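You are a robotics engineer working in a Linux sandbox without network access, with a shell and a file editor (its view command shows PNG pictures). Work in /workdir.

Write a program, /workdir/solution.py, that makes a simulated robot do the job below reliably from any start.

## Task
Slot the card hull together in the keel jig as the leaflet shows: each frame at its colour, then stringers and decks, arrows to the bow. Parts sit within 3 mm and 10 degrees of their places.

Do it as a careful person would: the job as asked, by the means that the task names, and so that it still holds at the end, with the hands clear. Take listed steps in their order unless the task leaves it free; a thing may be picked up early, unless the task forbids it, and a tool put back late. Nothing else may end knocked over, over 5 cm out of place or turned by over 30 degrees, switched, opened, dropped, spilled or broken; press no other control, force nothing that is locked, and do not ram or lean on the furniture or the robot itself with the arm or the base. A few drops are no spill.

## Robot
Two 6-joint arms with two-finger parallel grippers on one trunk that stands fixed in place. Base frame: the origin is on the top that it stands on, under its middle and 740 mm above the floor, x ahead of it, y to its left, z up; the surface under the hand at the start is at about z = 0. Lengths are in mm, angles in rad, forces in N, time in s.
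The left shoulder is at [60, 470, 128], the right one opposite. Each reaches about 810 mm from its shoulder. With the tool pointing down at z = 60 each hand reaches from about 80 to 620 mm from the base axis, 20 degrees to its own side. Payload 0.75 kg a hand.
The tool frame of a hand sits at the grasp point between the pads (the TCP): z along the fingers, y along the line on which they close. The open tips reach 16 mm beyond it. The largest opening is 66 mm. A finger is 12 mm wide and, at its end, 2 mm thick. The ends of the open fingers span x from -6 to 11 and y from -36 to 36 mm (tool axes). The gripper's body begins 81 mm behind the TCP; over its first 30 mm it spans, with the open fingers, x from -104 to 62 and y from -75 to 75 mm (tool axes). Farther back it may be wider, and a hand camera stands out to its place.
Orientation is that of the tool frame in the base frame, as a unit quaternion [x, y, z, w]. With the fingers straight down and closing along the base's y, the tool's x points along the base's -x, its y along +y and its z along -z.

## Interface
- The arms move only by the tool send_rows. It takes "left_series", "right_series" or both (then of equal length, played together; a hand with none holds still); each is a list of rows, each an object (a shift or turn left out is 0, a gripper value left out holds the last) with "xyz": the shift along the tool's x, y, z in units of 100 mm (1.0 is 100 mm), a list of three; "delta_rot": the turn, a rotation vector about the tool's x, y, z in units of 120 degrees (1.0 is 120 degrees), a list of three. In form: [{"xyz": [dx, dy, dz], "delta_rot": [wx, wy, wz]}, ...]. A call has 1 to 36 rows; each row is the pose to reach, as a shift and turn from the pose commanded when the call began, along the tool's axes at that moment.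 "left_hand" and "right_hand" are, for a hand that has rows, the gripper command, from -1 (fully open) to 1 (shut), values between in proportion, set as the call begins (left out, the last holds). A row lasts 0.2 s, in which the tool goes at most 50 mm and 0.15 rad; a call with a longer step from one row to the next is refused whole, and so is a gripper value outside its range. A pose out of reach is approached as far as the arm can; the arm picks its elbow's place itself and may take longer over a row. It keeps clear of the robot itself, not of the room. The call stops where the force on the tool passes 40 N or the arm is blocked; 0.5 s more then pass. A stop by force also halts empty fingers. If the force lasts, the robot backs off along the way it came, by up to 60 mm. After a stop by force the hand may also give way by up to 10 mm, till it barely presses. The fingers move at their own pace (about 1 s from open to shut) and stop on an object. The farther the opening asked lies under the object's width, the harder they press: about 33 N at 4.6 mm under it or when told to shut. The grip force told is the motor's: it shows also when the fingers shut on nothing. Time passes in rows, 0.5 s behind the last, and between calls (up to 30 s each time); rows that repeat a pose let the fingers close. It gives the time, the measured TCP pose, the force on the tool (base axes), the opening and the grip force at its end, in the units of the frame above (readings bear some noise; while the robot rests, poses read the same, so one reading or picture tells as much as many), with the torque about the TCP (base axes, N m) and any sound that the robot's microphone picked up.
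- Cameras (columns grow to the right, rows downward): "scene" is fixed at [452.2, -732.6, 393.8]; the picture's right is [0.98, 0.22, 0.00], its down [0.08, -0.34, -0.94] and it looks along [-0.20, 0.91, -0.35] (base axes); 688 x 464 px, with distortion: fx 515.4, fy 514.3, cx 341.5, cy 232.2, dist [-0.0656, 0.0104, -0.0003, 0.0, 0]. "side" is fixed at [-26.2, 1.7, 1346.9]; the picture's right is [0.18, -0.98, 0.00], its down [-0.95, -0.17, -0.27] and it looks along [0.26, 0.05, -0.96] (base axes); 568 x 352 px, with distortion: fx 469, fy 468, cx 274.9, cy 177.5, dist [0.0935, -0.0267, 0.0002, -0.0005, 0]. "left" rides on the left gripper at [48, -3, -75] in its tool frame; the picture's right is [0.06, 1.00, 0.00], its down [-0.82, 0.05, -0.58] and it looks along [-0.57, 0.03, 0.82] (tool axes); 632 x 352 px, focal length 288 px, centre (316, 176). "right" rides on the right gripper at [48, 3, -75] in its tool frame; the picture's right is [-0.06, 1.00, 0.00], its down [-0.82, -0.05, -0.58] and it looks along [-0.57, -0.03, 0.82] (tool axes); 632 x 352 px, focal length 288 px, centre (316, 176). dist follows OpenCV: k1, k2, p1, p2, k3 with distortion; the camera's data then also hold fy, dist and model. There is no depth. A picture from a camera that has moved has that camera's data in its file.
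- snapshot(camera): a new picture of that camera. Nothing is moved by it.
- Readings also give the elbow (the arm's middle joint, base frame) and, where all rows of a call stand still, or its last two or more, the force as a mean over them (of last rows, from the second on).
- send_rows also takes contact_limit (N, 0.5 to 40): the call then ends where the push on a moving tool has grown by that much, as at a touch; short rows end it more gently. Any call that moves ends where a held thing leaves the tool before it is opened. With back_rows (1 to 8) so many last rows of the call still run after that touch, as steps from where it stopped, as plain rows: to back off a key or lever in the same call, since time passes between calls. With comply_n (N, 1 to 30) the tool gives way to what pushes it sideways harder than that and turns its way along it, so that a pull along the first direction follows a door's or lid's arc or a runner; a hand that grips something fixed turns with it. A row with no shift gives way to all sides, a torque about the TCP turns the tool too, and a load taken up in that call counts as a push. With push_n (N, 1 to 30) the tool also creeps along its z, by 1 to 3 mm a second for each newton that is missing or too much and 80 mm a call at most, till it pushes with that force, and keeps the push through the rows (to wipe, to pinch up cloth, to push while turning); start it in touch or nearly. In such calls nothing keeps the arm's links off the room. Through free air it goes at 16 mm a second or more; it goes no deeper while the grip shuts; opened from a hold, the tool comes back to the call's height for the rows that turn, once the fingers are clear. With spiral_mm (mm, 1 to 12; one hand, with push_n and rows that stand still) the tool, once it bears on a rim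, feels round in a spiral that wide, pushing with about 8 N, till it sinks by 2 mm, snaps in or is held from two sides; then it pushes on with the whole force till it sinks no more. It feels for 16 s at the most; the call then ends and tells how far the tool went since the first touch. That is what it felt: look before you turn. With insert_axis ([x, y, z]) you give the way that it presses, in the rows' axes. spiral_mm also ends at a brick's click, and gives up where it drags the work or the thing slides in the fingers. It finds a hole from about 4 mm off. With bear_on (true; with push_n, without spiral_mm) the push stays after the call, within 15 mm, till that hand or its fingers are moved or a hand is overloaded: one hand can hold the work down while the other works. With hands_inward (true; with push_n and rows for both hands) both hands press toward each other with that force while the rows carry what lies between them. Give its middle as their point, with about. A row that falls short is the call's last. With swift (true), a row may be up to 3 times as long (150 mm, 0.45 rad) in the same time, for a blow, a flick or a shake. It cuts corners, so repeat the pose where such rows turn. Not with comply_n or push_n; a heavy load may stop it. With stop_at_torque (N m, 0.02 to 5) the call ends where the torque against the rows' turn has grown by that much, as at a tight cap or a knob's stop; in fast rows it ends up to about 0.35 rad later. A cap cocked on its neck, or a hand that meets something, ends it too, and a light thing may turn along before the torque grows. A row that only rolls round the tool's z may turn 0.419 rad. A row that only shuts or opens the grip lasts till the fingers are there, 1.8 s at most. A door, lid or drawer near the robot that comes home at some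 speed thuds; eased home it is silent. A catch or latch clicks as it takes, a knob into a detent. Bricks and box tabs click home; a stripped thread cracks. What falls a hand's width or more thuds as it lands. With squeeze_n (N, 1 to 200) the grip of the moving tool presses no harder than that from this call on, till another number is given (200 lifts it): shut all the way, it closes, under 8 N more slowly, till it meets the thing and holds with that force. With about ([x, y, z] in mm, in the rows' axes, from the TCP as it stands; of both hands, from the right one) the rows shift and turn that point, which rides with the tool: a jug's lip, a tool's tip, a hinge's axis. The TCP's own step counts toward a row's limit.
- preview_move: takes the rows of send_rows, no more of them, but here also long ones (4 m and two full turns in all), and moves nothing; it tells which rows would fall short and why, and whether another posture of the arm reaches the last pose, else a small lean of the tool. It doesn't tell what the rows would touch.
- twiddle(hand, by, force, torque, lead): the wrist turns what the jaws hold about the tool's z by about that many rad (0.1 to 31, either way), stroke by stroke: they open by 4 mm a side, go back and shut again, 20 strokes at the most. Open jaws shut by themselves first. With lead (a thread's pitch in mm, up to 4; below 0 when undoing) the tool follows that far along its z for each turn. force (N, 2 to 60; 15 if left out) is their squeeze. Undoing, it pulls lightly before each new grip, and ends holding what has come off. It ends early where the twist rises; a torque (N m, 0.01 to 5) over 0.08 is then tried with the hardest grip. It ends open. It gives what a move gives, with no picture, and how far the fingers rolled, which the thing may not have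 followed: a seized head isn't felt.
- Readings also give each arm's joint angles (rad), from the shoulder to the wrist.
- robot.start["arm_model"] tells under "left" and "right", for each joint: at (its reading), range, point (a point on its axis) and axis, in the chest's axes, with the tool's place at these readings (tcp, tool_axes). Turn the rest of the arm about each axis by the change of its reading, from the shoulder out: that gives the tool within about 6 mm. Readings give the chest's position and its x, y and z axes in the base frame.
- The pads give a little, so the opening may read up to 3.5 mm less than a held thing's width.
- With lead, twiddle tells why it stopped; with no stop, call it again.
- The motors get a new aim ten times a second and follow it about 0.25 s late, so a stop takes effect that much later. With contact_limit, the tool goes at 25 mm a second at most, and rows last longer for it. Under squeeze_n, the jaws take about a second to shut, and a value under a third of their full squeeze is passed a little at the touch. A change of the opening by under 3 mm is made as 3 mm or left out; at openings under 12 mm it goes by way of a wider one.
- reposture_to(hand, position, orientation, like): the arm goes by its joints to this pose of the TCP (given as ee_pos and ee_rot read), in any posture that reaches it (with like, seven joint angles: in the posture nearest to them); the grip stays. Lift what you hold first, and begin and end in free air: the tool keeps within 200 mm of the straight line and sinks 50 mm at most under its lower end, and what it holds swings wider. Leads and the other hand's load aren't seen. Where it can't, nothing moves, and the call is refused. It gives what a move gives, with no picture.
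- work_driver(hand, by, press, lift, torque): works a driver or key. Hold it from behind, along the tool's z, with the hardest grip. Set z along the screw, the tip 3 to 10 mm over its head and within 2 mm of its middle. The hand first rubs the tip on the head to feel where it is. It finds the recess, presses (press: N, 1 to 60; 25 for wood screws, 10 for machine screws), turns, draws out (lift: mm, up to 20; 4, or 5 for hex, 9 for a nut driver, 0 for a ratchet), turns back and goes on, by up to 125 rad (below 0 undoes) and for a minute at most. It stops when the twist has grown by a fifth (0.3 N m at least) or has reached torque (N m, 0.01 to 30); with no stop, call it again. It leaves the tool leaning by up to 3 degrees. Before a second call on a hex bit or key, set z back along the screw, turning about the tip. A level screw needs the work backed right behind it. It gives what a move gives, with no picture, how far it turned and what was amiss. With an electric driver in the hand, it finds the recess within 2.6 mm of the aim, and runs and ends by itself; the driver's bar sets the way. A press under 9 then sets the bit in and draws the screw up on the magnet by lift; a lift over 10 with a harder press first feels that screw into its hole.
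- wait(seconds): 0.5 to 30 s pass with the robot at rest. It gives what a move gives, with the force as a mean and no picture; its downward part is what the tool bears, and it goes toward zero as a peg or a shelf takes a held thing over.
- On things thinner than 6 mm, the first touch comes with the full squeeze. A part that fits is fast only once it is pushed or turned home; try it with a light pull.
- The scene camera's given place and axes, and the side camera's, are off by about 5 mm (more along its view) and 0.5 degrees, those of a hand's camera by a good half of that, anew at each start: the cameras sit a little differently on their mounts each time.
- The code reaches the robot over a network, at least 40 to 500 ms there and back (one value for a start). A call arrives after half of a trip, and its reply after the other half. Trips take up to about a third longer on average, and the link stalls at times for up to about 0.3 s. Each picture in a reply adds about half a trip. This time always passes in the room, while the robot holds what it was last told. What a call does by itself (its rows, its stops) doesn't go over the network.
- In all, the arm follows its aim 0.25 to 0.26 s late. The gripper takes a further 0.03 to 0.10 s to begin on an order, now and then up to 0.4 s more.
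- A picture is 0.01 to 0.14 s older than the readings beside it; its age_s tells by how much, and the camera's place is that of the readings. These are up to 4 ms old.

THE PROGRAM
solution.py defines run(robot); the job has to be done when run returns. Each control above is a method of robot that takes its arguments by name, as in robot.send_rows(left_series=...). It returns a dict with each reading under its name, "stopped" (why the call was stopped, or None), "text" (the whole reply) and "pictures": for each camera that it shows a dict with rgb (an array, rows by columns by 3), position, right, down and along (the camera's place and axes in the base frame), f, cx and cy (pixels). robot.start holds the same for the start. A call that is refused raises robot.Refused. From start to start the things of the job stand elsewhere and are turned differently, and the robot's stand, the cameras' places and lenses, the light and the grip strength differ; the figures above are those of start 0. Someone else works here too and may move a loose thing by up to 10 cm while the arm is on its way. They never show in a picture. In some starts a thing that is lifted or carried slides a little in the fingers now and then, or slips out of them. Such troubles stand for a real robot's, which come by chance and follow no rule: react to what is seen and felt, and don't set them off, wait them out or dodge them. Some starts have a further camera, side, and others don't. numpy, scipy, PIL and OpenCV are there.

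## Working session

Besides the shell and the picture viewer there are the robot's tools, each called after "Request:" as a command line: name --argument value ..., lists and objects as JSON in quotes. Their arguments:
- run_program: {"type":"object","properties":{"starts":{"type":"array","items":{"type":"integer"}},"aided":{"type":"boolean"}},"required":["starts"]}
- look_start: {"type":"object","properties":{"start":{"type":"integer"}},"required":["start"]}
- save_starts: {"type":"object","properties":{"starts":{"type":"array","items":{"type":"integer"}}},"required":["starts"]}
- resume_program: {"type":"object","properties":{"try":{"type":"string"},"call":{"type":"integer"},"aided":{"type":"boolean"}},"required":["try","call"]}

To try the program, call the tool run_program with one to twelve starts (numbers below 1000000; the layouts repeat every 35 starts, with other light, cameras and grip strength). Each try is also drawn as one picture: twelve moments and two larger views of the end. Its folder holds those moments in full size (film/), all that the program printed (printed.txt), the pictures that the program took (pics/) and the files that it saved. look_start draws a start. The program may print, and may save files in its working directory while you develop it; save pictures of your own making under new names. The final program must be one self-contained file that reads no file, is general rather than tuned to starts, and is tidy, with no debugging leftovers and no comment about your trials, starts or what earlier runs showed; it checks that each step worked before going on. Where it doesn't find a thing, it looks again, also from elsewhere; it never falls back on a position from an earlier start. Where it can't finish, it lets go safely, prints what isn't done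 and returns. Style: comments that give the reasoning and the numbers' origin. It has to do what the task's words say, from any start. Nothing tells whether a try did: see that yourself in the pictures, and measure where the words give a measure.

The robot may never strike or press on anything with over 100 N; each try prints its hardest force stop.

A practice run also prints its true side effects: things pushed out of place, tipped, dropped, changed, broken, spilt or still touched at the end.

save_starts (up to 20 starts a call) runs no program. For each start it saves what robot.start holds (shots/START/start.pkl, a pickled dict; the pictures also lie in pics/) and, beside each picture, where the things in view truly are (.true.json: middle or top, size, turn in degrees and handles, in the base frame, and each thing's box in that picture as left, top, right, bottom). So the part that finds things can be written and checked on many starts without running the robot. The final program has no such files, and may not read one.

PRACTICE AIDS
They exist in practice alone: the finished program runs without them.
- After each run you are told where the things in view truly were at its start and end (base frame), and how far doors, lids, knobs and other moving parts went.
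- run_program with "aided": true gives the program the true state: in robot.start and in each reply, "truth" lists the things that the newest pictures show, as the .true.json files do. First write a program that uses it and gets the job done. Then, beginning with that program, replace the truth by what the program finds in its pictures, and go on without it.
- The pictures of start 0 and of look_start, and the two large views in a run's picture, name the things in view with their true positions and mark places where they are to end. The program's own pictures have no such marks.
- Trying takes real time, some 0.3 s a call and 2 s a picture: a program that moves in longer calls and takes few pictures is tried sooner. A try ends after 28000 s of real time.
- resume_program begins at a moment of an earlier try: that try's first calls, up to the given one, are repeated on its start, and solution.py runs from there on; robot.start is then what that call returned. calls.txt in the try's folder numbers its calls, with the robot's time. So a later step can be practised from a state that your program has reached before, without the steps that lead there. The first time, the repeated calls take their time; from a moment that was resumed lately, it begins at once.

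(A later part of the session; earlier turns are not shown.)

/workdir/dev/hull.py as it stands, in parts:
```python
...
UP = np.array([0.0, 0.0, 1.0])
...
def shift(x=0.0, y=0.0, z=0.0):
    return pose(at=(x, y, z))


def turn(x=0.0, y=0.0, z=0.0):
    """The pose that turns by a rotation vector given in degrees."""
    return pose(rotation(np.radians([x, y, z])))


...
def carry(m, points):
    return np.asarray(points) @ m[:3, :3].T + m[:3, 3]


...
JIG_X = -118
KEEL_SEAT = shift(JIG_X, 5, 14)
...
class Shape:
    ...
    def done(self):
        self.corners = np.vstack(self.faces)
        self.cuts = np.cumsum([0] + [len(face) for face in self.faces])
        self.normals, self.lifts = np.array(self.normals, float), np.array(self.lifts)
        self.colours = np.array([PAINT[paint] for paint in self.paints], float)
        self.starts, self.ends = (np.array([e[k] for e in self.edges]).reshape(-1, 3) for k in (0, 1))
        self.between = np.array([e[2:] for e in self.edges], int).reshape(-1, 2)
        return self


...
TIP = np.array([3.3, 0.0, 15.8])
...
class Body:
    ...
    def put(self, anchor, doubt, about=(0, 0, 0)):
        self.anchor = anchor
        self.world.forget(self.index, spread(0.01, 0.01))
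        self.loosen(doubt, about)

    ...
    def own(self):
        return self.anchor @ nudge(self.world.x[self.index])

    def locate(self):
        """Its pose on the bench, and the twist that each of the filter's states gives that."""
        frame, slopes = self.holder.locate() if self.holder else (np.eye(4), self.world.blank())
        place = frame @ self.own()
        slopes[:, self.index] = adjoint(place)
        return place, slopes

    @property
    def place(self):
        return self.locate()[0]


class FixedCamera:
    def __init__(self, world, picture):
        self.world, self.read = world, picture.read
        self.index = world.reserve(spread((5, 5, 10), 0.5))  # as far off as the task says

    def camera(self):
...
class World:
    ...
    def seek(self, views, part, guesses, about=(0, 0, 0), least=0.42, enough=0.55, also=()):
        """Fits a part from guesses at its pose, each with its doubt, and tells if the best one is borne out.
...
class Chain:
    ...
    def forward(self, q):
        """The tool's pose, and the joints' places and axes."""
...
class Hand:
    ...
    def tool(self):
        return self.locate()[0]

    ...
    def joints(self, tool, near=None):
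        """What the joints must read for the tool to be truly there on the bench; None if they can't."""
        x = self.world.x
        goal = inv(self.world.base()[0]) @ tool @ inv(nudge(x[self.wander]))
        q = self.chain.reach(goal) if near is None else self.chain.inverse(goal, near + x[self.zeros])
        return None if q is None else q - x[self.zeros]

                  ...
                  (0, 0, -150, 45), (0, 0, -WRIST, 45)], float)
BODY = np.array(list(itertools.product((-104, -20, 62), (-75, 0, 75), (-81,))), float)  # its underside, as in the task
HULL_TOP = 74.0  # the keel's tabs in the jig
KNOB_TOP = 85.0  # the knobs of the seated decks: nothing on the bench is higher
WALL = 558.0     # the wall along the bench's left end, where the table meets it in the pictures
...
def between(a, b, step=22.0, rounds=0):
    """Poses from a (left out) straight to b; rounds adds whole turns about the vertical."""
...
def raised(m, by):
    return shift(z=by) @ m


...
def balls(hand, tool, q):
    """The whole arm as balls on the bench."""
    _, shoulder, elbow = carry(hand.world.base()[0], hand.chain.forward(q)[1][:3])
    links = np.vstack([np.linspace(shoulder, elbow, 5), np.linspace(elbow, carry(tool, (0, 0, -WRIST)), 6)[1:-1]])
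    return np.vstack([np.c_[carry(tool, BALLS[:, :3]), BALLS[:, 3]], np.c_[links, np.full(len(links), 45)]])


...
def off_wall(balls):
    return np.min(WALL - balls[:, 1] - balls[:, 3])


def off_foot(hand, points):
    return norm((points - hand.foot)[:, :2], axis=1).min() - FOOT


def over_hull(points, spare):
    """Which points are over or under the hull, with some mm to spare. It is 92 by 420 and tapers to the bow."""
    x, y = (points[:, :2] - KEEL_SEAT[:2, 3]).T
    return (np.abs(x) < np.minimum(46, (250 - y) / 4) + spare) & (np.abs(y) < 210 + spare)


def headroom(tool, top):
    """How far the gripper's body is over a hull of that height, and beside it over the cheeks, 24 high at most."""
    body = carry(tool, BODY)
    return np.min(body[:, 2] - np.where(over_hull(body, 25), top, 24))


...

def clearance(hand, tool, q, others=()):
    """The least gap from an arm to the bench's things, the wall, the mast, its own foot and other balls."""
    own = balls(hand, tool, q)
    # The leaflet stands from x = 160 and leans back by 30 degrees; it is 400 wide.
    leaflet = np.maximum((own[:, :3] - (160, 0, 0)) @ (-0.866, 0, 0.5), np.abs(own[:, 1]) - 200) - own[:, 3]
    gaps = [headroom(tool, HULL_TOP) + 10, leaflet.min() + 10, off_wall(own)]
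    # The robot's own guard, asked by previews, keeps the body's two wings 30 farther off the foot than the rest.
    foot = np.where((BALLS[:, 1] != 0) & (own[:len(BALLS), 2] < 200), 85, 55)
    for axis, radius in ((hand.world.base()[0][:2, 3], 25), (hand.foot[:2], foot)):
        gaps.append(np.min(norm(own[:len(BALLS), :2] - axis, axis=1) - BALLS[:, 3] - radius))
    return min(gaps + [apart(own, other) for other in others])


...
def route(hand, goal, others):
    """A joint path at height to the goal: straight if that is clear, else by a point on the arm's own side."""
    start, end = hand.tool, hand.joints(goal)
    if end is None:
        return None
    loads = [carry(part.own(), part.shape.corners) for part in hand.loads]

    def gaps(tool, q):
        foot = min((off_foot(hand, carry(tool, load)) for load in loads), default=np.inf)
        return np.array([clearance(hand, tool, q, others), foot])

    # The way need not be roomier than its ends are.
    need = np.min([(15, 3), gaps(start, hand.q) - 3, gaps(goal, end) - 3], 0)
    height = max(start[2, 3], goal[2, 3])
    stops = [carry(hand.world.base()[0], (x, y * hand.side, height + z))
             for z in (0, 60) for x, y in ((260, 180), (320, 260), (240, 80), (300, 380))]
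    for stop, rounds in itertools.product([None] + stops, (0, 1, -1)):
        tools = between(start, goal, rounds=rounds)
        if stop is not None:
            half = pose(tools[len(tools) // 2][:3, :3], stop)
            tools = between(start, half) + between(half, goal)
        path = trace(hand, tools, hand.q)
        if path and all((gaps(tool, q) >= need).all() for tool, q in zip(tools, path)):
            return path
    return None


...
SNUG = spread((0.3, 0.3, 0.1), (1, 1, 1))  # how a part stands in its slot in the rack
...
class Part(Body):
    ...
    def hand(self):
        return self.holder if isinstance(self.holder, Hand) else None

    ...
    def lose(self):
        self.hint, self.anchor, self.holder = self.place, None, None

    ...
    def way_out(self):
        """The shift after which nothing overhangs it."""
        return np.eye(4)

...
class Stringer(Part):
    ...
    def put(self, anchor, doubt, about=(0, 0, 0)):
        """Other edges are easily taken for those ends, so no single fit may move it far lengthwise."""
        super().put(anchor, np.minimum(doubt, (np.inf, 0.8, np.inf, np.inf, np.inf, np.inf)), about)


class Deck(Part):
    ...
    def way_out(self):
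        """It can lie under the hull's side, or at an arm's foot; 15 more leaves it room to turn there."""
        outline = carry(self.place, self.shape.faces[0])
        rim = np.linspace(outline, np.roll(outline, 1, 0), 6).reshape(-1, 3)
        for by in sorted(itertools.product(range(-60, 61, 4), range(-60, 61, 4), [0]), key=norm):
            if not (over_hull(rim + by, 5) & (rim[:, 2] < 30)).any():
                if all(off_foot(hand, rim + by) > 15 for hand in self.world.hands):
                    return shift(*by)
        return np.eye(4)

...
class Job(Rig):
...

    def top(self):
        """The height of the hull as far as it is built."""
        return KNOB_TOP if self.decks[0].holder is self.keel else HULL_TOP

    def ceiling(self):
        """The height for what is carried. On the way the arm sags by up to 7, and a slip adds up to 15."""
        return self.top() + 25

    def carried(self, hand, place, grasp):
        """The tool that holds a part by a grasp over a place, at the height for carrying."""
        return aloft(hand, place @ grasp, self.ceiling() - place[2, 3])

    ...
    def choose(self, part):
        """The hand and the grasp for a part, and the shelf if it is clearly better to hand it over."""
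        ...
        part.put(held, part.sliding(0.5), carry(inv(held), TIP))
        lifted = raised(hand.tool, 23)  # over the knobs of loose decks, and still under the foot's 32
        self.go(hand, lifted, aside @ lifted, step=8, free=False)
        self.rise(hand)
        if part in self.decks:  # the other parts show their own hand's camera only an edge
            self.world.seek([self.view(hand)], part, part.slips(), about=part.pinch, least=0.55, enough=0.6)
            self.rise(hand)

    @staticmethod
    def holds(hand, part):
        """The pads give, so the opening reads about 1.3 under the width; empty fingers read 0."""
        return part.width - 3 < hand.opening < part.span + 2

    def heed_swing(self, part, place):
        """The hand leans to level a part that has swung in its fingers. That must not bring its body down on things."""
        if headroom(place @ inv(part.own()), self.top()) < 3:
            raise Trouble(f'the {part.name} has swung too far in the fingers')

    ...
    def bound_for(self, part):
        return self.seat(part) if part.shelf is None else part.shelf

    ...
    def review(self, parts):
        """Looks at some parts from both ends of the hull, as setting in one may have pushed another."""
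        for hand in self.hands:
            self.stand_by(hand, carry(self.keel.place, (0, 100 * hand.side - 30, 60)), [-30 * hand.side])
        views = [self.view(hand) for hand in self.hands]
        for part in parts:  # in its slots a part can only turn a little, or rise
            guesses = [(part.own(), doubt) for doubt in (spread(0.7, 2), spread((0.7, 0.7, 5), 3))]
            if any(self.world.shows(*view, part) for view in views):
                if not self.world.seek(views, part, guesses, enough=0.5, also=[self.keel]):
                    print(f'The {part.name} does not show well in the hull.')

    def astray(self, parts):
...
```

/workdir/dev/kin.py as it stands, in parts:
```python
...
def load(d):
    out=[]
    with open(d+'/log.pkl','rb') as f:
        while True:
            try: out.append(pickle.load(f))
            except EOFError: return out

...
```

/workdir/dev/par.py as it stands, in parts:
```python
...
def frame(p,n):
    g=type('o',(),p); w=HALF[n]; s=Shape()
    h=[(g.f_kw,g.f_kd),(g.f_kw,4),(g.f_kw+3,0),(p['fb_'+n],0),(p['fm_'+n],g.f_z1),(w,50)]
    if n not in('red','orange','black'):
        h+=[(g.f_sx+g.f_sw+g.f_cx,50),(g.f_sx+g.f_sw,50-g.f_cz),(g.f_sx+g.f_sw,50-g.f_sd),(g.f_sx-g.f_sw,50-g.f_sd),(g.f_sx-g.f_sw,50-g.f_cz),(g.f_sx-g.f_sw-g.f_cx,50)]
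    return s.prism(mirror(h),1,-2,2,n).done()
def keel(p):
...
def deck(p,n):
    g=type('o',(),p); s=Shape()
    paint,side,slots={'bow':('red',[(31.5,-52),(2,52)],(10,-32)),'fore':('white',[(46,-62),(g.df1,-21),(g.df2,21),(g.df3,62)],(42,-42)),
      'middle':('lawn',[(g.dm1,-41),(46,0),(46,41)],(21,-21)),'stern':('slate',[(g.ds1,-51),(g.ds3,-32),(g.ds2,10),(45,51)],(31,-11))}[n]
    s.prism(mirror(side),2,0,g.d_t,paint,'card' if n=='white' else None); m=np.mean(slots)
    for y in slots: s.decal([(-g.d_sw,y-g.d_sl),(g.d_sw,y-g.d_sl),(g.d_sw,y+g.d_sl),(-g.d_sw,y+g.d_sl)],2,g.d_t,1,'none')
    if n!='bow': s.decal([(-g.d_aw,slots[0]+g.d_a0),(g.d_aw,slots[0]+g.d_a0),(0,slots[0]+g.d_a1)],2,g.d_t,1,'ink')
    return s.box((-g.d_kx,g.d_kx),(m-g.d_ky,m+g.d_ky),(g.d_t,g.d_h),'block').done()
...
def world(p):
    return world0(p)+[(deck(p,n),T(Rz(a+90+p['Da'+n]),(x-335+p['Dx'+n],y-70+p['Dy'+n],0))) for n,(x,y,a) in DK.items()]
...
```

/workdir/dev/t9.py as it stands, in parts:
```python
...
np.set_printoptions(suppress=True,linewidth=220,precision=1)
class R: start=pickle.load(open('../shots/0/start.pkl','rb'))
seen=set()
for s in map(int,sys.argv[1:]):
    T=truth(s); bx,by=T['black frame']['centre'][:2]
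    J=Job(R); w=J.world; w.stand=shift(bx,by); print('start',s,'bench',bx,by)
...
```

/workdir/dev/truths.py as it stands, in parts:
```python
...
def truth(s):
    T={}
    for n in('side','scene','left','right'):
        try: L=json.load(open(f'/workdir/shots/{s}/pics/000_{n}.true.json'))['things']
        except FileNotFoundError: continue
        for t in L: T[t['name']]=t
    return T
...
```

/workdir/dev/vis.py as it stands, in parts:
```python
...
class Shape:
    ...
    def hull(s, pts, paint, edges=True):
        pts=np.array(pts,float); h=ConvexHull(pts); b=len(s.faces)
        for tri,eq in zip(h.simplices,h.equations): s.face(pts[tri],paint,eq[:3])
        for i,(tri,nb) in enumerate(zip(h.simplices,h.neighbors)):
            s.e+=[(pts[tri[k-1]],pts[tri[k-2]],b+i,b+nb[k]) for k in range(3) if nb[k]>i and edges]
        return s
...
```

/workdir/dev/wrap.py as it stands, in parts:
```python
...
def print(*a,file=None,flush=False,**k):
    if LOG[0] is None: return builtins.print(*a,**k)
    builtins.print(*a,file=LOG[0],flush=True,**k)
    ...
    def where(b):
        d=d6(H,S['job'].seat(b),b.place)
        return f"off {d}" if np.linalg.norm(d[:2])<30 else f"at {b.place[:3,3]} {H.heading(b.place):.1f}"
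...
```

View /workdir/v/a.png

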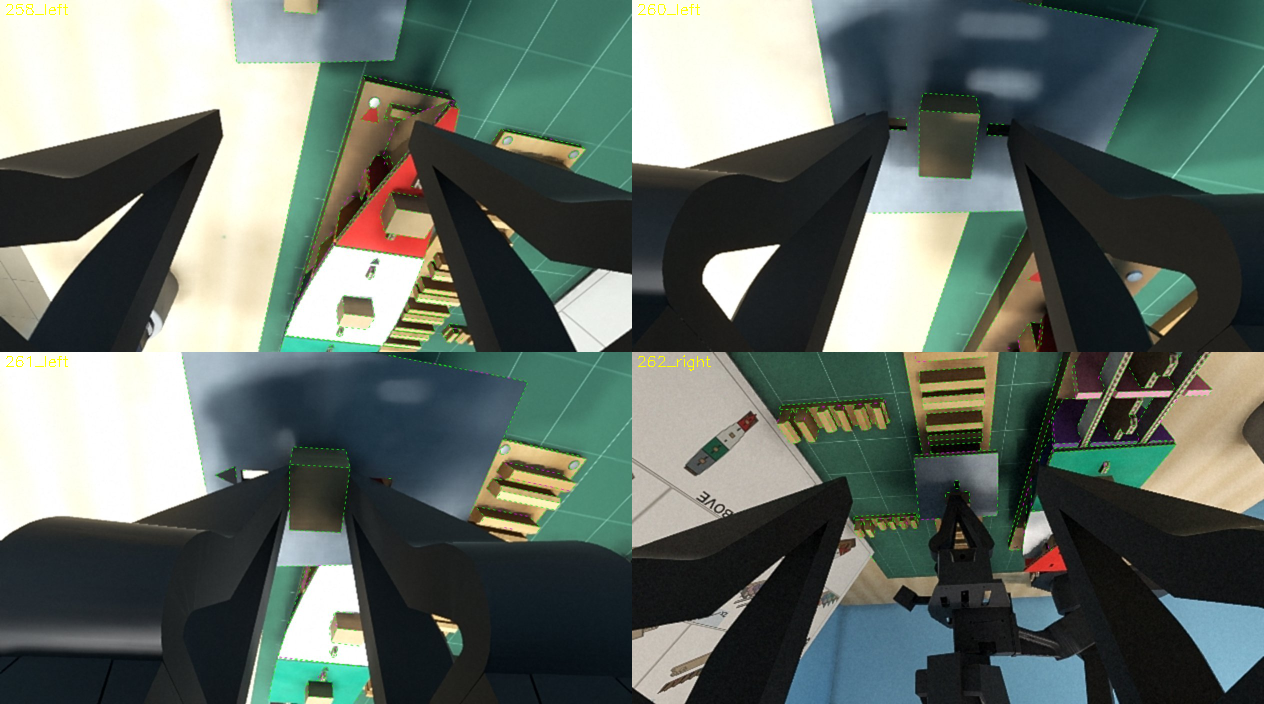

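```bash
cd /workdir; cp dev/hull.py dev/hull_026.py; (cd dev; python3 t9.py $(seq 0 34) > /tmp/plan_old.txt 2>&1 &) ; sleep 3; python3 - <<'E'
p='src/b_models.py'; s=open(p).read()
s=s.replace('''        self.between = np.array([e[2:] for e in self.edges], int).reshape(-1, 2)
''','''        self.between = np.array([e[2:] for e in self.edges], int).reshape(-1, 2)
        self.wire = np.linspace(self.starts, self.ends, 6).reshape(-1, 3)  # points all along the edges
''')
open(p,'w').write(s)

p='src/e_hand.py'; s=open(p).read()
s=s.replace('''    @property
    def loads(self):
        """The part that it holds, if any."""
        return [part for part in self.world.parts if part.holder is self]
''','''    @property
    def loads(self):
        """The part that it holds, if any."""
        return [part for part in self.world.parts if part.holder is self]

    @property
    def bulk(self):
        """What can strike things from above: points of the fingertips, the body and the load, in the tool frame."""
        return np.vstack([FINGERTIPS, BODY] + [carry(part.own(), part.shape.wire) for part in self.loads])
''')
open(p,'w').write(s)

p='src/f_room.py'; s=open(p).read()
old=s[s.index('def headroom('):s.index('def clearance(')]
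new='''def headroom(tool):
    """How far the gripper's body is over the hull, and beside that over the cheeks, which are 24 high at most."""
    body = carry(tool, BODY)
    return np.min(body[:, 2] - np.where(over_hull(body, 25), KNOB_TOP, 24))


def aloft(hand, tool, by):
    """The tool raised. Where that would swing the elbow back to the wall, it goes away from the foot too.

    From beside the hull, it then veers as far as it takes to keep the hand and its load from under the decks.
    """
    out, high = (tool[:3, 3] - hand.foot) * (1, 1, 0), raised(tool, by)
    bulk, beside = carry(tool, hand.bulk), not over_hull(carry(tool, [TIP]), 0).any()
    for slant in (0.4, 0.8, 1.2):
        # Farther out than 350 the upper arm leans forward.
        if norm(out) > 350 or (q := hand.joints(high)) is None or off_wall(balls(hand, high, q)) > 45:
            break
        for veer in (0, 0.4, -0.4, 0.8, -0.8):
            way = by * (UP + (slant * out + veer * np.cross(UP, out)) / norm(out))
            swept = np.linspace(bulk, bulk + way, 12).reshape(-1, 3)
            if not (beside and (over_hull(swept, 3) & (swept[:, 2] < KNOB_TOP + 5)).any()):
                high = shift(*way) @ tool
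                break
    return high


'''
s=s.replace(old,new)
s=s.replace("headroom(tool, HULL_TOP) + 10","headroom(tool) + 10")
s=s.replace('''BODY = np.array(list(itertools.product((-104, -20, 62), (-75, 0, 75), (-81,))), float)  # its underside, as in the task
''','''# The body's underside and the ends of the open fingers, as the task gives them.
BODY = np.array(list(itertools.product((-104, -20, 62), (-75, 0, 75), (-81,))), float)
FINGERTIPS = np.array(list(itertools.product((-6, 11), (-36, 36), (16,))), float)
''')
s=s.replace('''    loads = [carry(part.own(), part.shape.corners) for part in hand.loads]

    def gaps''','''    loads = [carry(part.own(), part.shape.wire) for part in hand.loads]

    def gaps''')
open(p,'w').write(s)

p='src/i_parts.py'; s=open(p).read()
s=s.replace('''        outline = carry(self.place, self.shape.faces[0])
        rim = np.linspace(outline, np.roll(outline, 1, 0), 6).reshape(-1, 3)
''','''        wire = carry(self.place, self.shape.wire)
''').replace("over_hull(rim + by, 5) & (rim[:, 2] < 30)","over_hull(wire + by, 5) & (wire[:, 2] < 30)").replace("off_foot(hand, rim + by)","off_foot(hand, wire + by)")
open(p,'w').write(s)

p='src/j_job.py'; s=open(p).read()
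s=s.replace('''    def top(self):
        """The height of the hull as far as it is built."""
        return KNOB_TOP if self.decks[0].holder is self.keel else HULL_TOP

''','').replace("return self.top() + 25","return 25 + (KNOB_TOP if any(deck.holder is self.keel for deck in self.decks) else HULL_TOP)")
s=s.replace("headroom(place @ inv(part.own()), self.top()) < 3","headroom(place @ inv(part.own())) < 0")
s=s.replace('''    def heed_swing(self, part, place):''','''    @staticmethod
    def heed_swing(part, place):''')
s=s.replace('''                if not self.world.seek(views, part, guesses, enough=0.5, also=[self.keel]):
                    print(f'The {part.name} does not show well in the hull.')
''','''                if self.world.seek(views, part, guesses, enough=0.5, also=[self.keel]):
                    continue
                print(f'The {part.name} does not show well in the hull.')
                if part in self.decks:  # nothing can hide those: it has been knocked off
                    part.lose()
                    part.rest = None
''')
open(p,'w').write(s)
E
grep -n "def rise" -A8 src/j_job.py; sed -n '/def review/,/def astray/p' src/j_job.py; grep -n "def shows" -B1 -A12 src/d_world.py; grep -n "def seek" -A42 src/d_world.py
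```

```text
299:    def rise(self, hand):
300-        """Takes a hand up till it and its load are over all that is on the bench."""
301-        lowest = min([carry(hand.tool, TIP)[2] - 10, *carry(hand.tool, BODY)[:, 2]]
302-                     + [carry(part.place, part.shape.corners)[:, 2].min() for part in hand.loads])
303-        if lowest < self.ceiling() - 5:
304-            self.go(hand, aloft(hand, hand.tool, self.ceiling() - lowest), step=14)
305-
306-    def feel_in(self, hand, part, height, sway):
307-        """Takes a caught part off its edge and brings it down again with the wrist rocking by some mm."""
    def review(self, parts):
        """Looks at some parts from both ends of the hull, as setting in one may have pushed another."""
        for hand in self.hands:
            self.stand_by(hand, carry(self.keel.place, (0, 100 * hand.side - 30, 60)), [-30 * hand.side])
        views = [self.view(hand) for hand in self.hands]
        for part in parts:  # in its slots a part can only turn a little, or rise
            guesses = [(part.own(), doubt) for doubt in (spread(0.7, 2), spread((0.7, 0.7, 5), 3))]
            if any(self.world.shows(*view, part) for view in views):
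                if self.world.seek(views, part, guesses, enough=0.5, also=[self.keel]):
                    continue
                print(f'The {part.name} does not show well in the hull.')
                if part in self.decks:  # nothing can hide those: it has been knocked off
                    part.lose()
                    part.rest = None

    def astray(self, parts):
125-
126:    def shows(self, picture, viewer, body):
127-        """Whether enough of a body is in view to seek it."""
128-        return len(self.draw(picture, viewer).edges(self.bodies().index(body))[0]) >= 30
129-
130-    def relative(self, body, camera):
131-        """A body's pose in a camera's axes, and the slopes of that."""
132-        (place, slopes), back = body.locate(), inv(camera[0])
133-        return back @ place, adjoint(back) @ (slopes - camera[1])
134-
135-    def lock(self, picture, viewer):
136-        """Brings the model roughly onto a picture that it is far from, by the hues of whole faces."""
137-        camera = viewer.camera()
138-        drawing = Drawing(picture, camera[0], [(body.shape, body.place) for body in self.bodies()])
273:    def seek(self, views, part, guesses, about=(0, 0, 0), least=0.42, enough=0.55, also=()):
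274-        """Fits a part from guesses at its pose, each with its doubt, and tells if the best one is borne out.
275-
276-        Wrong fits reach a support of about 0.35. The first fit that has enough of it is taken. The likelier
277-        guesses come first, so a later one has to do better by more than the scatter of a fit, 0.03.
278-        """
279-        x, covariance = self.x, self.covariance
280-        best = 0.0, part.anchor, x, covariance
281-        for guess, doubt in guesses:
282-            self.x, self.covariance = x.copy(), covariance.copy()
283-            part.put(guess, doubt, about)
284-            supports = self.see(views, [*also, part]) and self.supports(part) or [0.0]
285-            if min(supports) > least and np.mean(supports) > best[0] + 0.03:
286-                best = np.mean(supports), guess, self.x, self.covariance
287-            if min(supports) > enough:
288-                break
289-        merit, part.anchor, self.x, self.covariance = best
290-        return merit > 0
```

```bash
cd /workdir; python3 - <<'E'
p='src/j_job.py'; s=open(p).read()
s=s.replace('''        lowest = min([carry(hand.tool, TIP)[2] - 10, *carry(hand.tool, BODY)[:, 2]]
                     + [carry(part.place, part.shape.corners)[:, 2].min() for part in hand.loads])
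''','''        lowest = min(carry(hand.tool, TIP)[2] - 10, carry(hand.tool, hand.bulk)[:, 2].min())
''')
open(p,'w').write(s)
E
sleep 100; cat /tmp/plan_old.txt | wc -l; pgrep -f t9.py; ./build.sh; awk 'length>120' dev/hull.py
cat > dev/t24.py <<'E'
# decks near the left foot, also as moved by up to 100: plan, way out, actual rise with the load, wall margin
from hull import *; import pickle,time,sys; from truths import truth
np.set_printoptions(suppress=True,linewidth=220,precision=1)
class R: start=pickle.load(open('../shots/0/start.pkl','rb'))
rng=np.random.default_rng(int(sys.argv[1])); n=0
for s in list(range(35))*int(sys.argv[2]):
    T=truth(s); bx,by=T['black frame']['centre'][:2]
    J=Job(R); w=J.world; w.stand=shift(bx,by); J.keel.put(KEEL_SEAT,SNUG)
    for d in J.decks: d.holder=J.keel; d.put(d.seat,SNUG)
    for p in J.decks:
        t=T[p.name]; a=rng.uniform(0,7); r=rng.uniform(50,100)*(sys.argv[1]!='0')
        place=shift(t['centre'][0]-bx+r*np.cos(a),t['centre'][1]-by+r*np.sin(a))@turn(z=t['yaw']+90)
        far=min(norm((place[:3,3]-h.foot)[:2]) for h in J.hands); wire=carry(place,p.shape.wire)
        if far>260 or ((abs(wire[:,0]-JIG_X)<34)&(abs(wire[:,1]+8)<212)).any() or wire[:,1].max()>WALL: continue
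        p.holder=None; p.put(place,SNUG); t0=time.time()
        try:
            h,g,p.shelf=J.choose(p); t1=time.time()-t0
            a=p.way_out(); tool=raised(a@p.place@g,23); p.holder=h; p.put(inv(g),SNUG)
            high=aloft(h,tool,J.ceiling()-23); h.q=h.joints(high)
            cl=min(clearance(h,t,h.joints(t)) for t in between(tool,high))
            path=route(h,J.carried(h,J.bound_for(p),g),[])
            print(s,p.name,place[:2,3],f'far {far:.0f} out',a[:2,3],h.name,'slant',(high-tool)[:2,3],f'wall {off_wall(balls(h,high,h.q)):.0f} clear {cl:.0f} route',path and len(path),f'{t1:.1f}s','' if cl>12 and path else '<<<<',flush=True)
        except Trouble: print(s,p.name,place[:2,3],f'far {far:.0f} NONE',flush=True)
        p.holder=J.keel; p.put(p.seat,SNUG)
E
cd dev; python3 t24.py 0 1
```

```text
52
10055
0 stern deck [-275.  218.] far 189 out [0. 0.] left slant [0. 0.] wall 110 clear 94 route 31 0.1s 
1 stern deck [-239.  200.] far 218 out [0. 0.] left slant [ 28.  -63.7] wall 78 clear 57 route 14 3.7s 
2 stern deck [-198.  253.] far 234 out [0. 0.] left slant [  4.7 -77.7] wall 49 clear 30 route 15 3.9s 
3 middle deck [-133. -318.] far 223 out [0. 0.] right slant [0. 0.] wall 801 clear 62 route 29 0.1s 
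3 stern deck [-167.  297.] far 187 out [0. 0.] left slant [-24.2 -95.4] wall 63 clear 44 route 22 4.4s 
4 stern deck [-180.  263.] far 237 out [0. 0.] left slant [0. 0.] wall 63 clear 63 route 25 4.1s 
5 stern deck [-186.  257.] far 168 out [ -4. -12.] left slant [-32.9 -92.8] wall 86 clear 55 route 18 3.9s 
6 middle deck [-200. -251.] far 251 out [0. 0.] right slant [0. 0.] wall 753 clear 80 route 28 0.1s 
6 stern deck [-142.  339.] far 173 out [0. 0.] left slant [0. 0.] wall 52 clear 52 route 22 4.6s 
7 stern deck [-167.  348.] far 167 out [16. -8.] left slant [0. 0.] wall 79 clear 38 route 19 4.3s 
8 middle deck [-271. -282.] far 215 out [0. 0.] right slant [0. 0.] wall 746 clear 66 route 29 0.1s 
8 stern deck [-262.  219.] far 239 out [0. 0.] left slant [ 19.4 -66.8] wall 63 clear 48 route 13 3.6s 
9 fore deck [-52. 335.] far 251 out [0. 0.] left slant [0. 0.] wall 49 clear 49 route 29 0.1s 
9 middle deck [-197. -277.] far 227 out [0. 0.] right slant [0. 0.] wall 741 clear 78 route 29 0.1s 
9 stern deck [-216.  265.] far 194 out [0. 0.] left slant [ 23.5 -65.5] wall 63 clear 45 route 29 3.6s 
10 middle deck [-237. -294.] far 200 out [0. 0.] right slant [0. 0.] wall 768 clear 49 route 24 0.1s 
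10 stern deck [-249.  280.] far 172 out [  0. -16.] left slant [  3.7 -34.6] wall 46 clear 46 route 21 3.5s 
11 stern deck [-177.  269.] far 169 out [ 4. -8.] left slant [0. 0.] wall 112 clear 56 route 24 3.3s 
12 fore deck [-24. 315.] far 254 out [0. 0.] left slant [0. 0.] wall 158 clear 96 route 41 0.2s 
12 stern deck [-310.  112.] far 240 out [0. 0.] left slant [0. 0.] wall 122 clear 78 route 21 0.1s 
13 fore deck [-64. 337.] far 221 out [0. 0.] left slant [0. 0.] wall 96 clear 90 route 14 0.2s 
13 middle deck [-197. -341.] far 214 out [0. 0.] right slant [0. 0.] wall 805 clear 49 route 14 0.1s 
14 middle deck [-248. -289.] far 203 out [0. 0.] right slant [0. 0.] wall 776 clear 50 route 27 0.1s 
14 stern deck [-225.  274.] far 183 out [0. 0.] left slant [ 19.8 -66.7] wall 47 clear 25 route 13 3.9s 
15 stern deck [-246.  185.] far 229 out [0. 0.] left slant [0. 0.] wall 63 clear 58 route 18 3.8s 
16 middle deck [-190. -265.] far 241 out [0. 0.] right slant [0. 0.] wall 765 clear 56 route 32 0.1s 
16 stern deck [-246.  220.] far 232 out [0. 0.] left slant [0. 0.] wall 63 clear 63 route 25 4.0s 
17 stern deck [-243.  247.] far 205 out [0. 0.] left slant [ 13.6 -68.3] wall 63 clear 54 route 25 4.0s 
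18 middle deck [-216. -294.] far 205 out [0. 0.] right slant [0. 0.] wall 771 clear 37 route 12 0.1s 
18 stern deck [-170.  308.] far 177 out [ 8. -8.] left slant [ 41.1 -56.2] wall 61 clear 47 route 17 4.3s 
19 middle deck [-276. -280.] far 216 out [0. 0.] right slant [0. 0.] wall 720 clear 85 route 13 0.1s 
19 stern deck [-137.  299.] far 241 out [0. 0.] left slant [0. 0.] wall 63 clear 63 route 21 0.1s 
20 bow deck [ -92. -345.] far 234 out [0. 0.] right slant [0. 0.] wall 833 clear 74 route 38 3.9s 
20 middle deck [-257. -243.] far 248 out [0. 0.] right slant [0. 0.] wall 717 clear 79 route 16 0.1s 
20 stern deck [-234.  261.] far 193 out [0. 0.] left slant [ 17.8 -67.3] wall 63 clear 49 route 19 3.7s 
21 stern deck [-275.  271.] far 186 out [0. 0.] left slant [ 19.3 -66.9] wall 63 clear 48 route 32 3.5s 
22 stern deck [-178.  416.] far 148 out [32. 16.] left slant [0. 0.] wall 75 clear 75 route 26 0.1s 
23 stern deck [-228.  191.] far 230 out [0. 0.] left slant [ 30.6 -62.5] wall 67 clear 51 route 14 0.1s 
24 middle deck [-129. -298.] far 241 out [0. 0.] right slant [0. 0.] wall 771 clear 92 route 25 0.1s 
24 stern deck [-286.  287.] far 163 out [  0. -16.] left slant [0. 0.] wall 49 clear 49 route 36 3.4s 
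25 middle deck [-189. -316.] far 221 out [0. 0.] right slant [0. 0.] wall 790 clear 55 route 14 0.1s 
25 stern deck [-134.  302.] far 242 out [0. 0.] left slant [0. 0.] wall 46 clear 46 route 16 4.9s 
26 stern deck [-314.   96.] far 257 out [0. 0.] left slant [0. 0.] wall 143 clear 103 route 28 0.1s 
27 stern deck [-214.  309.] far 180 out [0. 0.] left slant [ 19.5 -28.8] wall 63 clear 63 route 27 0.1s 
28 fore deck [-94. 308.] far 186 out [8. 0.] left slant [0. 0.] wall 155 clear 82 route 15 0.2s 
28 stern deck [-269.  179.] far 171 out [0. 0.] left slant [  1.3 -34.8] wall 75 clear 36 route 16 0.1s 
29 middle deck [-179. -327.] far 219 out [0. 0.] right slant [0. 0.] wall 813 clear 50 route 23 0.1s 
29 stern deck [-241.  290.] far 181 out [0. 0.] left slant [ 30.  -62.8] wall 63 clear 42 route 16 3.9s 
30 stern deck [-256.  198.] far 203 out [0. 0.] left slant [  7.1 -69.2] wall 79 clear 57 route 15 3.8s 
31 middle deck [-203. -315.] far 256 out [0. 0.] right slant [0. 0.] wall 762 clear 75 route 28 0.1s 
31 stern deck [-130.  324.] far 210 out [0. 0.] left slant [0. 0.] wall 106 clear 34 route 19 4.8s 
32 middle deck [-311. -290.] far 203 out [0. 0.] right slant [0. 0.] wall 759 clear 53 route 14 0.1s 
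32 stern deck [-244.  305.] far 148 out [  8. -12.] left slant [  9.7 -33.4] wall 55 clear 55 route 31 3.5s 
33 middle deck [-154. -286.] far 237 out [0. 0.] right slant [0. 0.] wall 750 clear 86 route 11 0.1s 
33 stern deck [-226.  207.] far 248 out [0. 0.] left slant [ 13.8 -68.2] wall 55 clear 34 route 13 3.9s 
```

```bash
cd /workdir/dev; (python3 t24.py 1 4 > /tmp/m1.txt 2>&1 &); while pgrep -f "t9.py" >/dev/null; do sleep 3; done; python3 t9.py $(seq 0 34) > /tmp/plan_new.txt 2>&1; diff <(sed 's/ [0-9.]*s$//' /tmp/plan_old.txt) <(sed 's/ [0-9.]*s$//' /tmp/plan_new.txt) | grep '^[<>]' | cut -c1-190 | head -70; wc -l /tmp/m1.txt; grep "<<<<\|NONE" /tmp/m1.txt
```

```text
<    yellow frame   r ease 0.54 y 0 across 1 lean 30 elbow 0.82 -> -40 | l ease 0.97 y 0 across 1 lean 20 elbow 1.09
<    black frame    l ease 0.86 y 0 across 1 lean 25 elbow 0.90 -> -80 | r ease 0.97 y 0 across 1 lean 20 elbow 0.96
>    yellow frame   r ease 0.38 y 0 across 1 lean 30 elbow 0.82 -> -40 | l ease 0.93 y 0 across 1 lean 15 elbow 1.01
>    black frame    l ease 0.68 y 0 across 1 lean 25 elbow 0.90 -> -80 | r ease 0.82 y 0 across 1 lean 20 elbow 0.96
<    bow deck       r ease 0.96 y -11 across 0 lean 10 elbow 0.90 -> -70 | l ease 0.75 y -11 across 0 lean 20 elbow 1.02
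>    bow deck       r ease 0.52 y -11 across 0 lean 10 elbow 0.78 -> -70 | l ease 0.52 y -11 across 0 lean 10 elbow 0.78
<    bow deck       r ease 0.96 y -11 across 0 lean 10 elbow 0.90 -> -70 | l ease 0.75 y -11 across 0 lean 20 elbow 1.02
<    stern deck     l ease 0.54 y 10 across 0 lean 10 elbow 0.75
>    bow deck       r ease 0.52 y -11 across 0 lean 10 elbow 0.78 -> -70 | l ease 0.52 y -11 across 0 lean 10 elbow 0.78
>    stern deck     l ease 0.50 y 10 across 0 lean 10 elbow 0.75
<    yellow frame   r ease 0.97 y 0 across 1 lean 20 elbow 1.03 -> -40 | l ease 0.73 y 0 across 1 lean 30 elbow 0.91
<    purple frame   l ease 0.73 y 0 across 1 lean 30 elbow 0.91 -> -40 | r ease 0.97 y 0 across 1 lean 20 elbow 1.03
<    far stringer   l ease 1.00 y 42 across 0 lean 20 elbow 1.03
>    red frame      l ease 0.50 y 0 across 1 lean 25 elbow 0.81
>    yellow frame   r ease 0.93 y 0 across 1 lean 15 elbow 0.94 -> -40 | l ease 0.50 y 0 across 1 lean 25 elbow 0.81
>    purple frame   l ease 0.50 y 0 across 1 lean 25 elbow 0.81 -> -40 | r ease 0.93 y 0 across 1 lean 15 elbow 0.94
>    black frame    r ease 0.50 y 0 across 1 lean 25 elbow 0.81
>    far stringer   l ease 0.99 y 42 across 0 lean 20 elbow 1.03
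<    bow deck       r ease 0.96 y -11 across 0 lean 10 elbow 0.90 -> -20 | l ease 0.75 y -11 across 0 lean 20 elbow 1.02
<    stern deck     l ease 0.74 y 10 across 0 lean 10 elbow 0.89 -> -20 | r ease 0.75 y 10 across 0 lean 20 elbow 1.03
>    bow deck       r ease 0.52 y -11 across 0 lean 10 elbow 0.78 -> -20 | l ease 0.52 y -11 across 0 lean 10 elbow 0.78
<    yellow frame   r ease 0.97 y 0 across 1 lean 20 elbow 1.18 -> -40 | l ease 0.97 y 0 across 1 lean 20 elbow 0.91
<    purple frame   l ease 0.97 y 0 across 1 lean 20 elbow 0.91 -> -40 | r ease 0.97 y 0 across 1 lean 20 elbow 1.18
<    far stringer   l ease 1.00 y 0 across 0 lean 20 elbow 1.08
>    yellow frame   r ease 0.93 y 0 across 1 lean 15 elbow 1.11 -> -40 | l ease 0.82 y 0 across 1 lean 20 elbow 0.91
>    purple frame   l ease 0.82 y 0 across 1 lean 20 elbow 0.91 -> -40 | r ease 0.93 y 0 across 1 lean 15 elbow 1.11
>    far stringer   l ease 1.00 y 42 across 0 lean 10 elbow 1.09
<    bow deck       r ease 0.90 y -11 across 0 lean 0 elbow 0.87 -> -20 | l ease 0.90 y -11 across 0 lean 0 elbow 0.87
>    bow deck       r ease 0.87 y -11 across 0 lean 0 elbow 0.87 -> -20 | l ease 0.87 y -11 across 0 lean 0 elbow 0.87
<    bow deck       r ease 0.96 y -11 across 0 lean 10 elbow 0.90 -> -20 | l ease 0.75 y -11 across 0 lean 20 elbow 1.02
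>    bow deck       r ease 0.52 y -11 across 0 lean 10 elbow 0.78 -> -20 | l ease 0.52 y -11 across 0 lean 10 elbow 0.78
<    yellow frame   r ease 0.86 y 0 across 1 lean 25 elbow 0.90 -> -40 | l ease 0.97 y 0 across 1 lean 20 elbow 1.24
<    black frame    l ease 0.97 y 0 across 1 lean 20 elbow 0.98 -> -80 | r ease 0.97 y 0 across 1 lean 20 elbow 1.12
>    yellow frame   r ease 0.69 y 0 across 1 lean 25 elbow 0.90 -> -40 | l ease 0.93 y 0 across 1 lean 15 elbow 1.18
>    black frame    l ease 0.93 y 0 across 1 lean 15 elbow 0.91 -> -80 | r ease 0.93 y 0 across 1 lean 15 elbow 1.05
<    bow deck       r ease 0.89 y -11 across 0 lean 0 elbow 0.86 -> -70 | l ease 0.96 y -11 across 0 lean 10 elbow 0.99
<    stern deck     l ease 0.38 y 10 across 0 lean 20 elbow 1.27 -> -70 | r ease 1.00 y 10 across 0 lean 0 elbow 0.91
>    bow deck       r ease 0.78 y -11 across 0 lean 0 elbow 0.84 -> -70 | l ease 0.87 y -11 across 0 lean 0 elbow 0.87
>    stern deck     l ease 0.62 y 10 across 1 lean 0 elbow 1.16 -> -30 | l ease 0.80 y 10 across 0 lean 10 elbow 0.92
<    bow deck       r ease 0.90 y -11 across 0 lean 0 elbow 0.87 -> -20 | l ease 0.90 y -11 across 0 lean 0 elbow 0.87
<    stern deck     l ease 0.84 y 10 across 0 lean 10 elbow 1.16 -> -20 | r ease 0.96 y 10 across 0 lean 10 elbow 1.00
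>    bow deck       r ease 0.87 y -11 across 0 lean 0 elbow 0.87 -> -20 | l ease 0.87 y -11 across 0 lean 0 elbow 0.87
<    bow deck       r ease 0.75 y -11 across 0 lean 20 elbow 1.02 -> -70 | l ease 0.96 y -11 across 0 lean 10 elbow 0.90
<    stern deck     l ease 0.36 y 10 across 0 lean 0 elbow 0.90 -> -30 | l ease 0.75 y 10 across 0 lean 20 elbow 1.08
>    bow deck       r ease 0.53 y -11 across 0 lean 20 elbow 1.02 -> -70 | l ease 0.80 y -11 across 0 lean 10 elbow 0.90
>    stern deck     l ease 0.36 y 10 across 0 lean 0 elbow 0.90 -> -30 | l ease 0.45 y 10 across 0 lean 10 elbow 0.82
<    bow deck       r ease 0.96 y -11 across 0 lean 10 elbow 0.90 -> -20 | l ease 0.75 y -11 across 0 lean 20 elbow 1.02
<    stern deck     l ease 0.88 y 10 across 0 lean 10 elbow 1.03 -> 20 | r ease 0.73 y 10 across 0 lean 20 elbow 0.90
>    bow deck       r ease 0.52 y -11 across 0 lean 10 elbow 0.78 -> -20 | l ease 0.52 y -11 across 0 lean 10 elbow 0.78
>    stern deck     l ease 0.43 y 10 across 0 lean 10 elbow 0.79 -> -20 | r ease 0.79 y 10 across 0 lean 10 elbow 0.89
<    bow deck       r ease 0.89 y -11 across 0 lean 0 elbow 0.86 -> -20 | l ease 0.96 y -11 across 0 lean 10 elbow 0.99
<    stern deck     l ease 0.84 y 10 across 0 lean 10 elbow 1.00 -> -20 | r ease 1.00 y 10 across 0 lean 0 elbow 0.91
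>    bow deck       r ease 0.78 y -11 across 0 lean 0 elbow 0.84 -> -20 | l ease 0.87 y -11 across 0 lean 0 elbow 0.87
>    stern deck     l ease 0.80 y 10 across 0 lean 10 elbow 1.00 -> -20 | r ease 0.97 y 10 across 0 lean 0 elbow 0.91
<    bow deck       r ease 0.81 y -11 across 0 lean 0 elbow 0.92 -> -20 | l ease 0.96 y -11 across 0 lean 10 elbow 0.99
<    stern deck     l ease 0.64 y 10 across 0 lean 20 elbow 1.23 -> -20 | r ease 1.00 y 10 across 0 lean 0 elbow 0.91
>    bow deck       r ease 0.62 y -11 across 0 lean 0 elbow 0.92 -> -20 | l ease 0.80 y -11 across 0 lean 10 elbow 0.99
>    stern deck     l ease 0.53 y 10 across 0 lean 20 elbow 1.23 -> -20 | r ease 0.97 y 10 across 0 lean 0 elbow 0.91
<    blue frame     r ease 0.92 y 0 across 1 lean 20 elbow 0.88 -> -120 | l ease 0.92 y 0 across 1 lean 20 elbow 0.88
<    black frame    l ease 0.92 y 0 across 1 lean 20 elbow 0.88 -> -120 | r ease 0.92 y 0 across 1 lean 20 elbow 0.88
>    blue frame     r ease 0.77 y 0 across 1 lean 20 elbow 0.88 -> -120 | l ease 0.78 y 0 across 1 lean 20 elbow 0.88
>    black frame    l ease 0.78 y 0 across 1 lean 20 elbow 0.88 -> -120 | r ease 0.77 y 0 across 1 lean 20 elbow 0.88
<    bow deck       r ease 0.65 y -11 across 0 lean 10 elbow 0.79 -> -120 | l ease 0.96 y -11 across 0 lean 10 elbow 0.90
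>    bow deck       r ease 0.58 y -11 across 0 lean 10 elbow 0.79 -> -120 | l ease 0.80 y -11 across 0 lean 10 elbow 0.90
>    middle deck    r ease 0.81 y 0 across 0 lean 10 elbow 0.87 -> -120 | l ease 0.60 y 0 across 0 lean 10 elbow 0.87
<    blue frame     r ease 0.73 y 0 across 1 lean 20 elbow 0.82
<    black frame    l ease 0.63 y 0 across 1 lean 25 elbow 0.81
>    blue frame     r ease 0.62 y 0 across 1 lean 20 elbow 0.82
>    black frame    l ease 0.93 y 0 across 1 lean 15 elbow 0.98 -> -120 | r ease 0.93 y 0 across 1 lean 15 elbow 0.98
<    bow deck       r ease 0.96 y -11 across 0 lean 10 elbow 1.13 -> -120 | l ease 0.96 y -11 across 0 lean 10 elbow 0.99
174 /tmp/m1.txt
28 stern deck [-251.6  253.9] far 99 NONE
10 stern deck [-217.9  345. ] far 120 out [ 44. -52.] left slant [0. 0.] wall 63 clear 8 route 21 2.9s <<<<
18 stern deck [-195.2  374.4] far 110 out [ 56. -56.] left slant [0. 0.] wall 63 clear 8 route 17 2.8s <<<<
5 stern deck [-227.1  292.2] far 118 out [  0. -52.] left slant [0. 0.] wall 113 clear 8 route 31 2.5s <<<<
10 stern deck [-196.9  335.7] far 139 out [ 32. -36.] left slant [0. 0.] wall 45 clear 8 route 36 2.7s <<<<
11 stern deck [-267.   276.9] far 93 out [ 56. -56.] left slant [0. 0.] wall 163 clear 8 route 24 2.0s <<<<
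32 stern deck [-245.3  385.2] far 71 NONE
```

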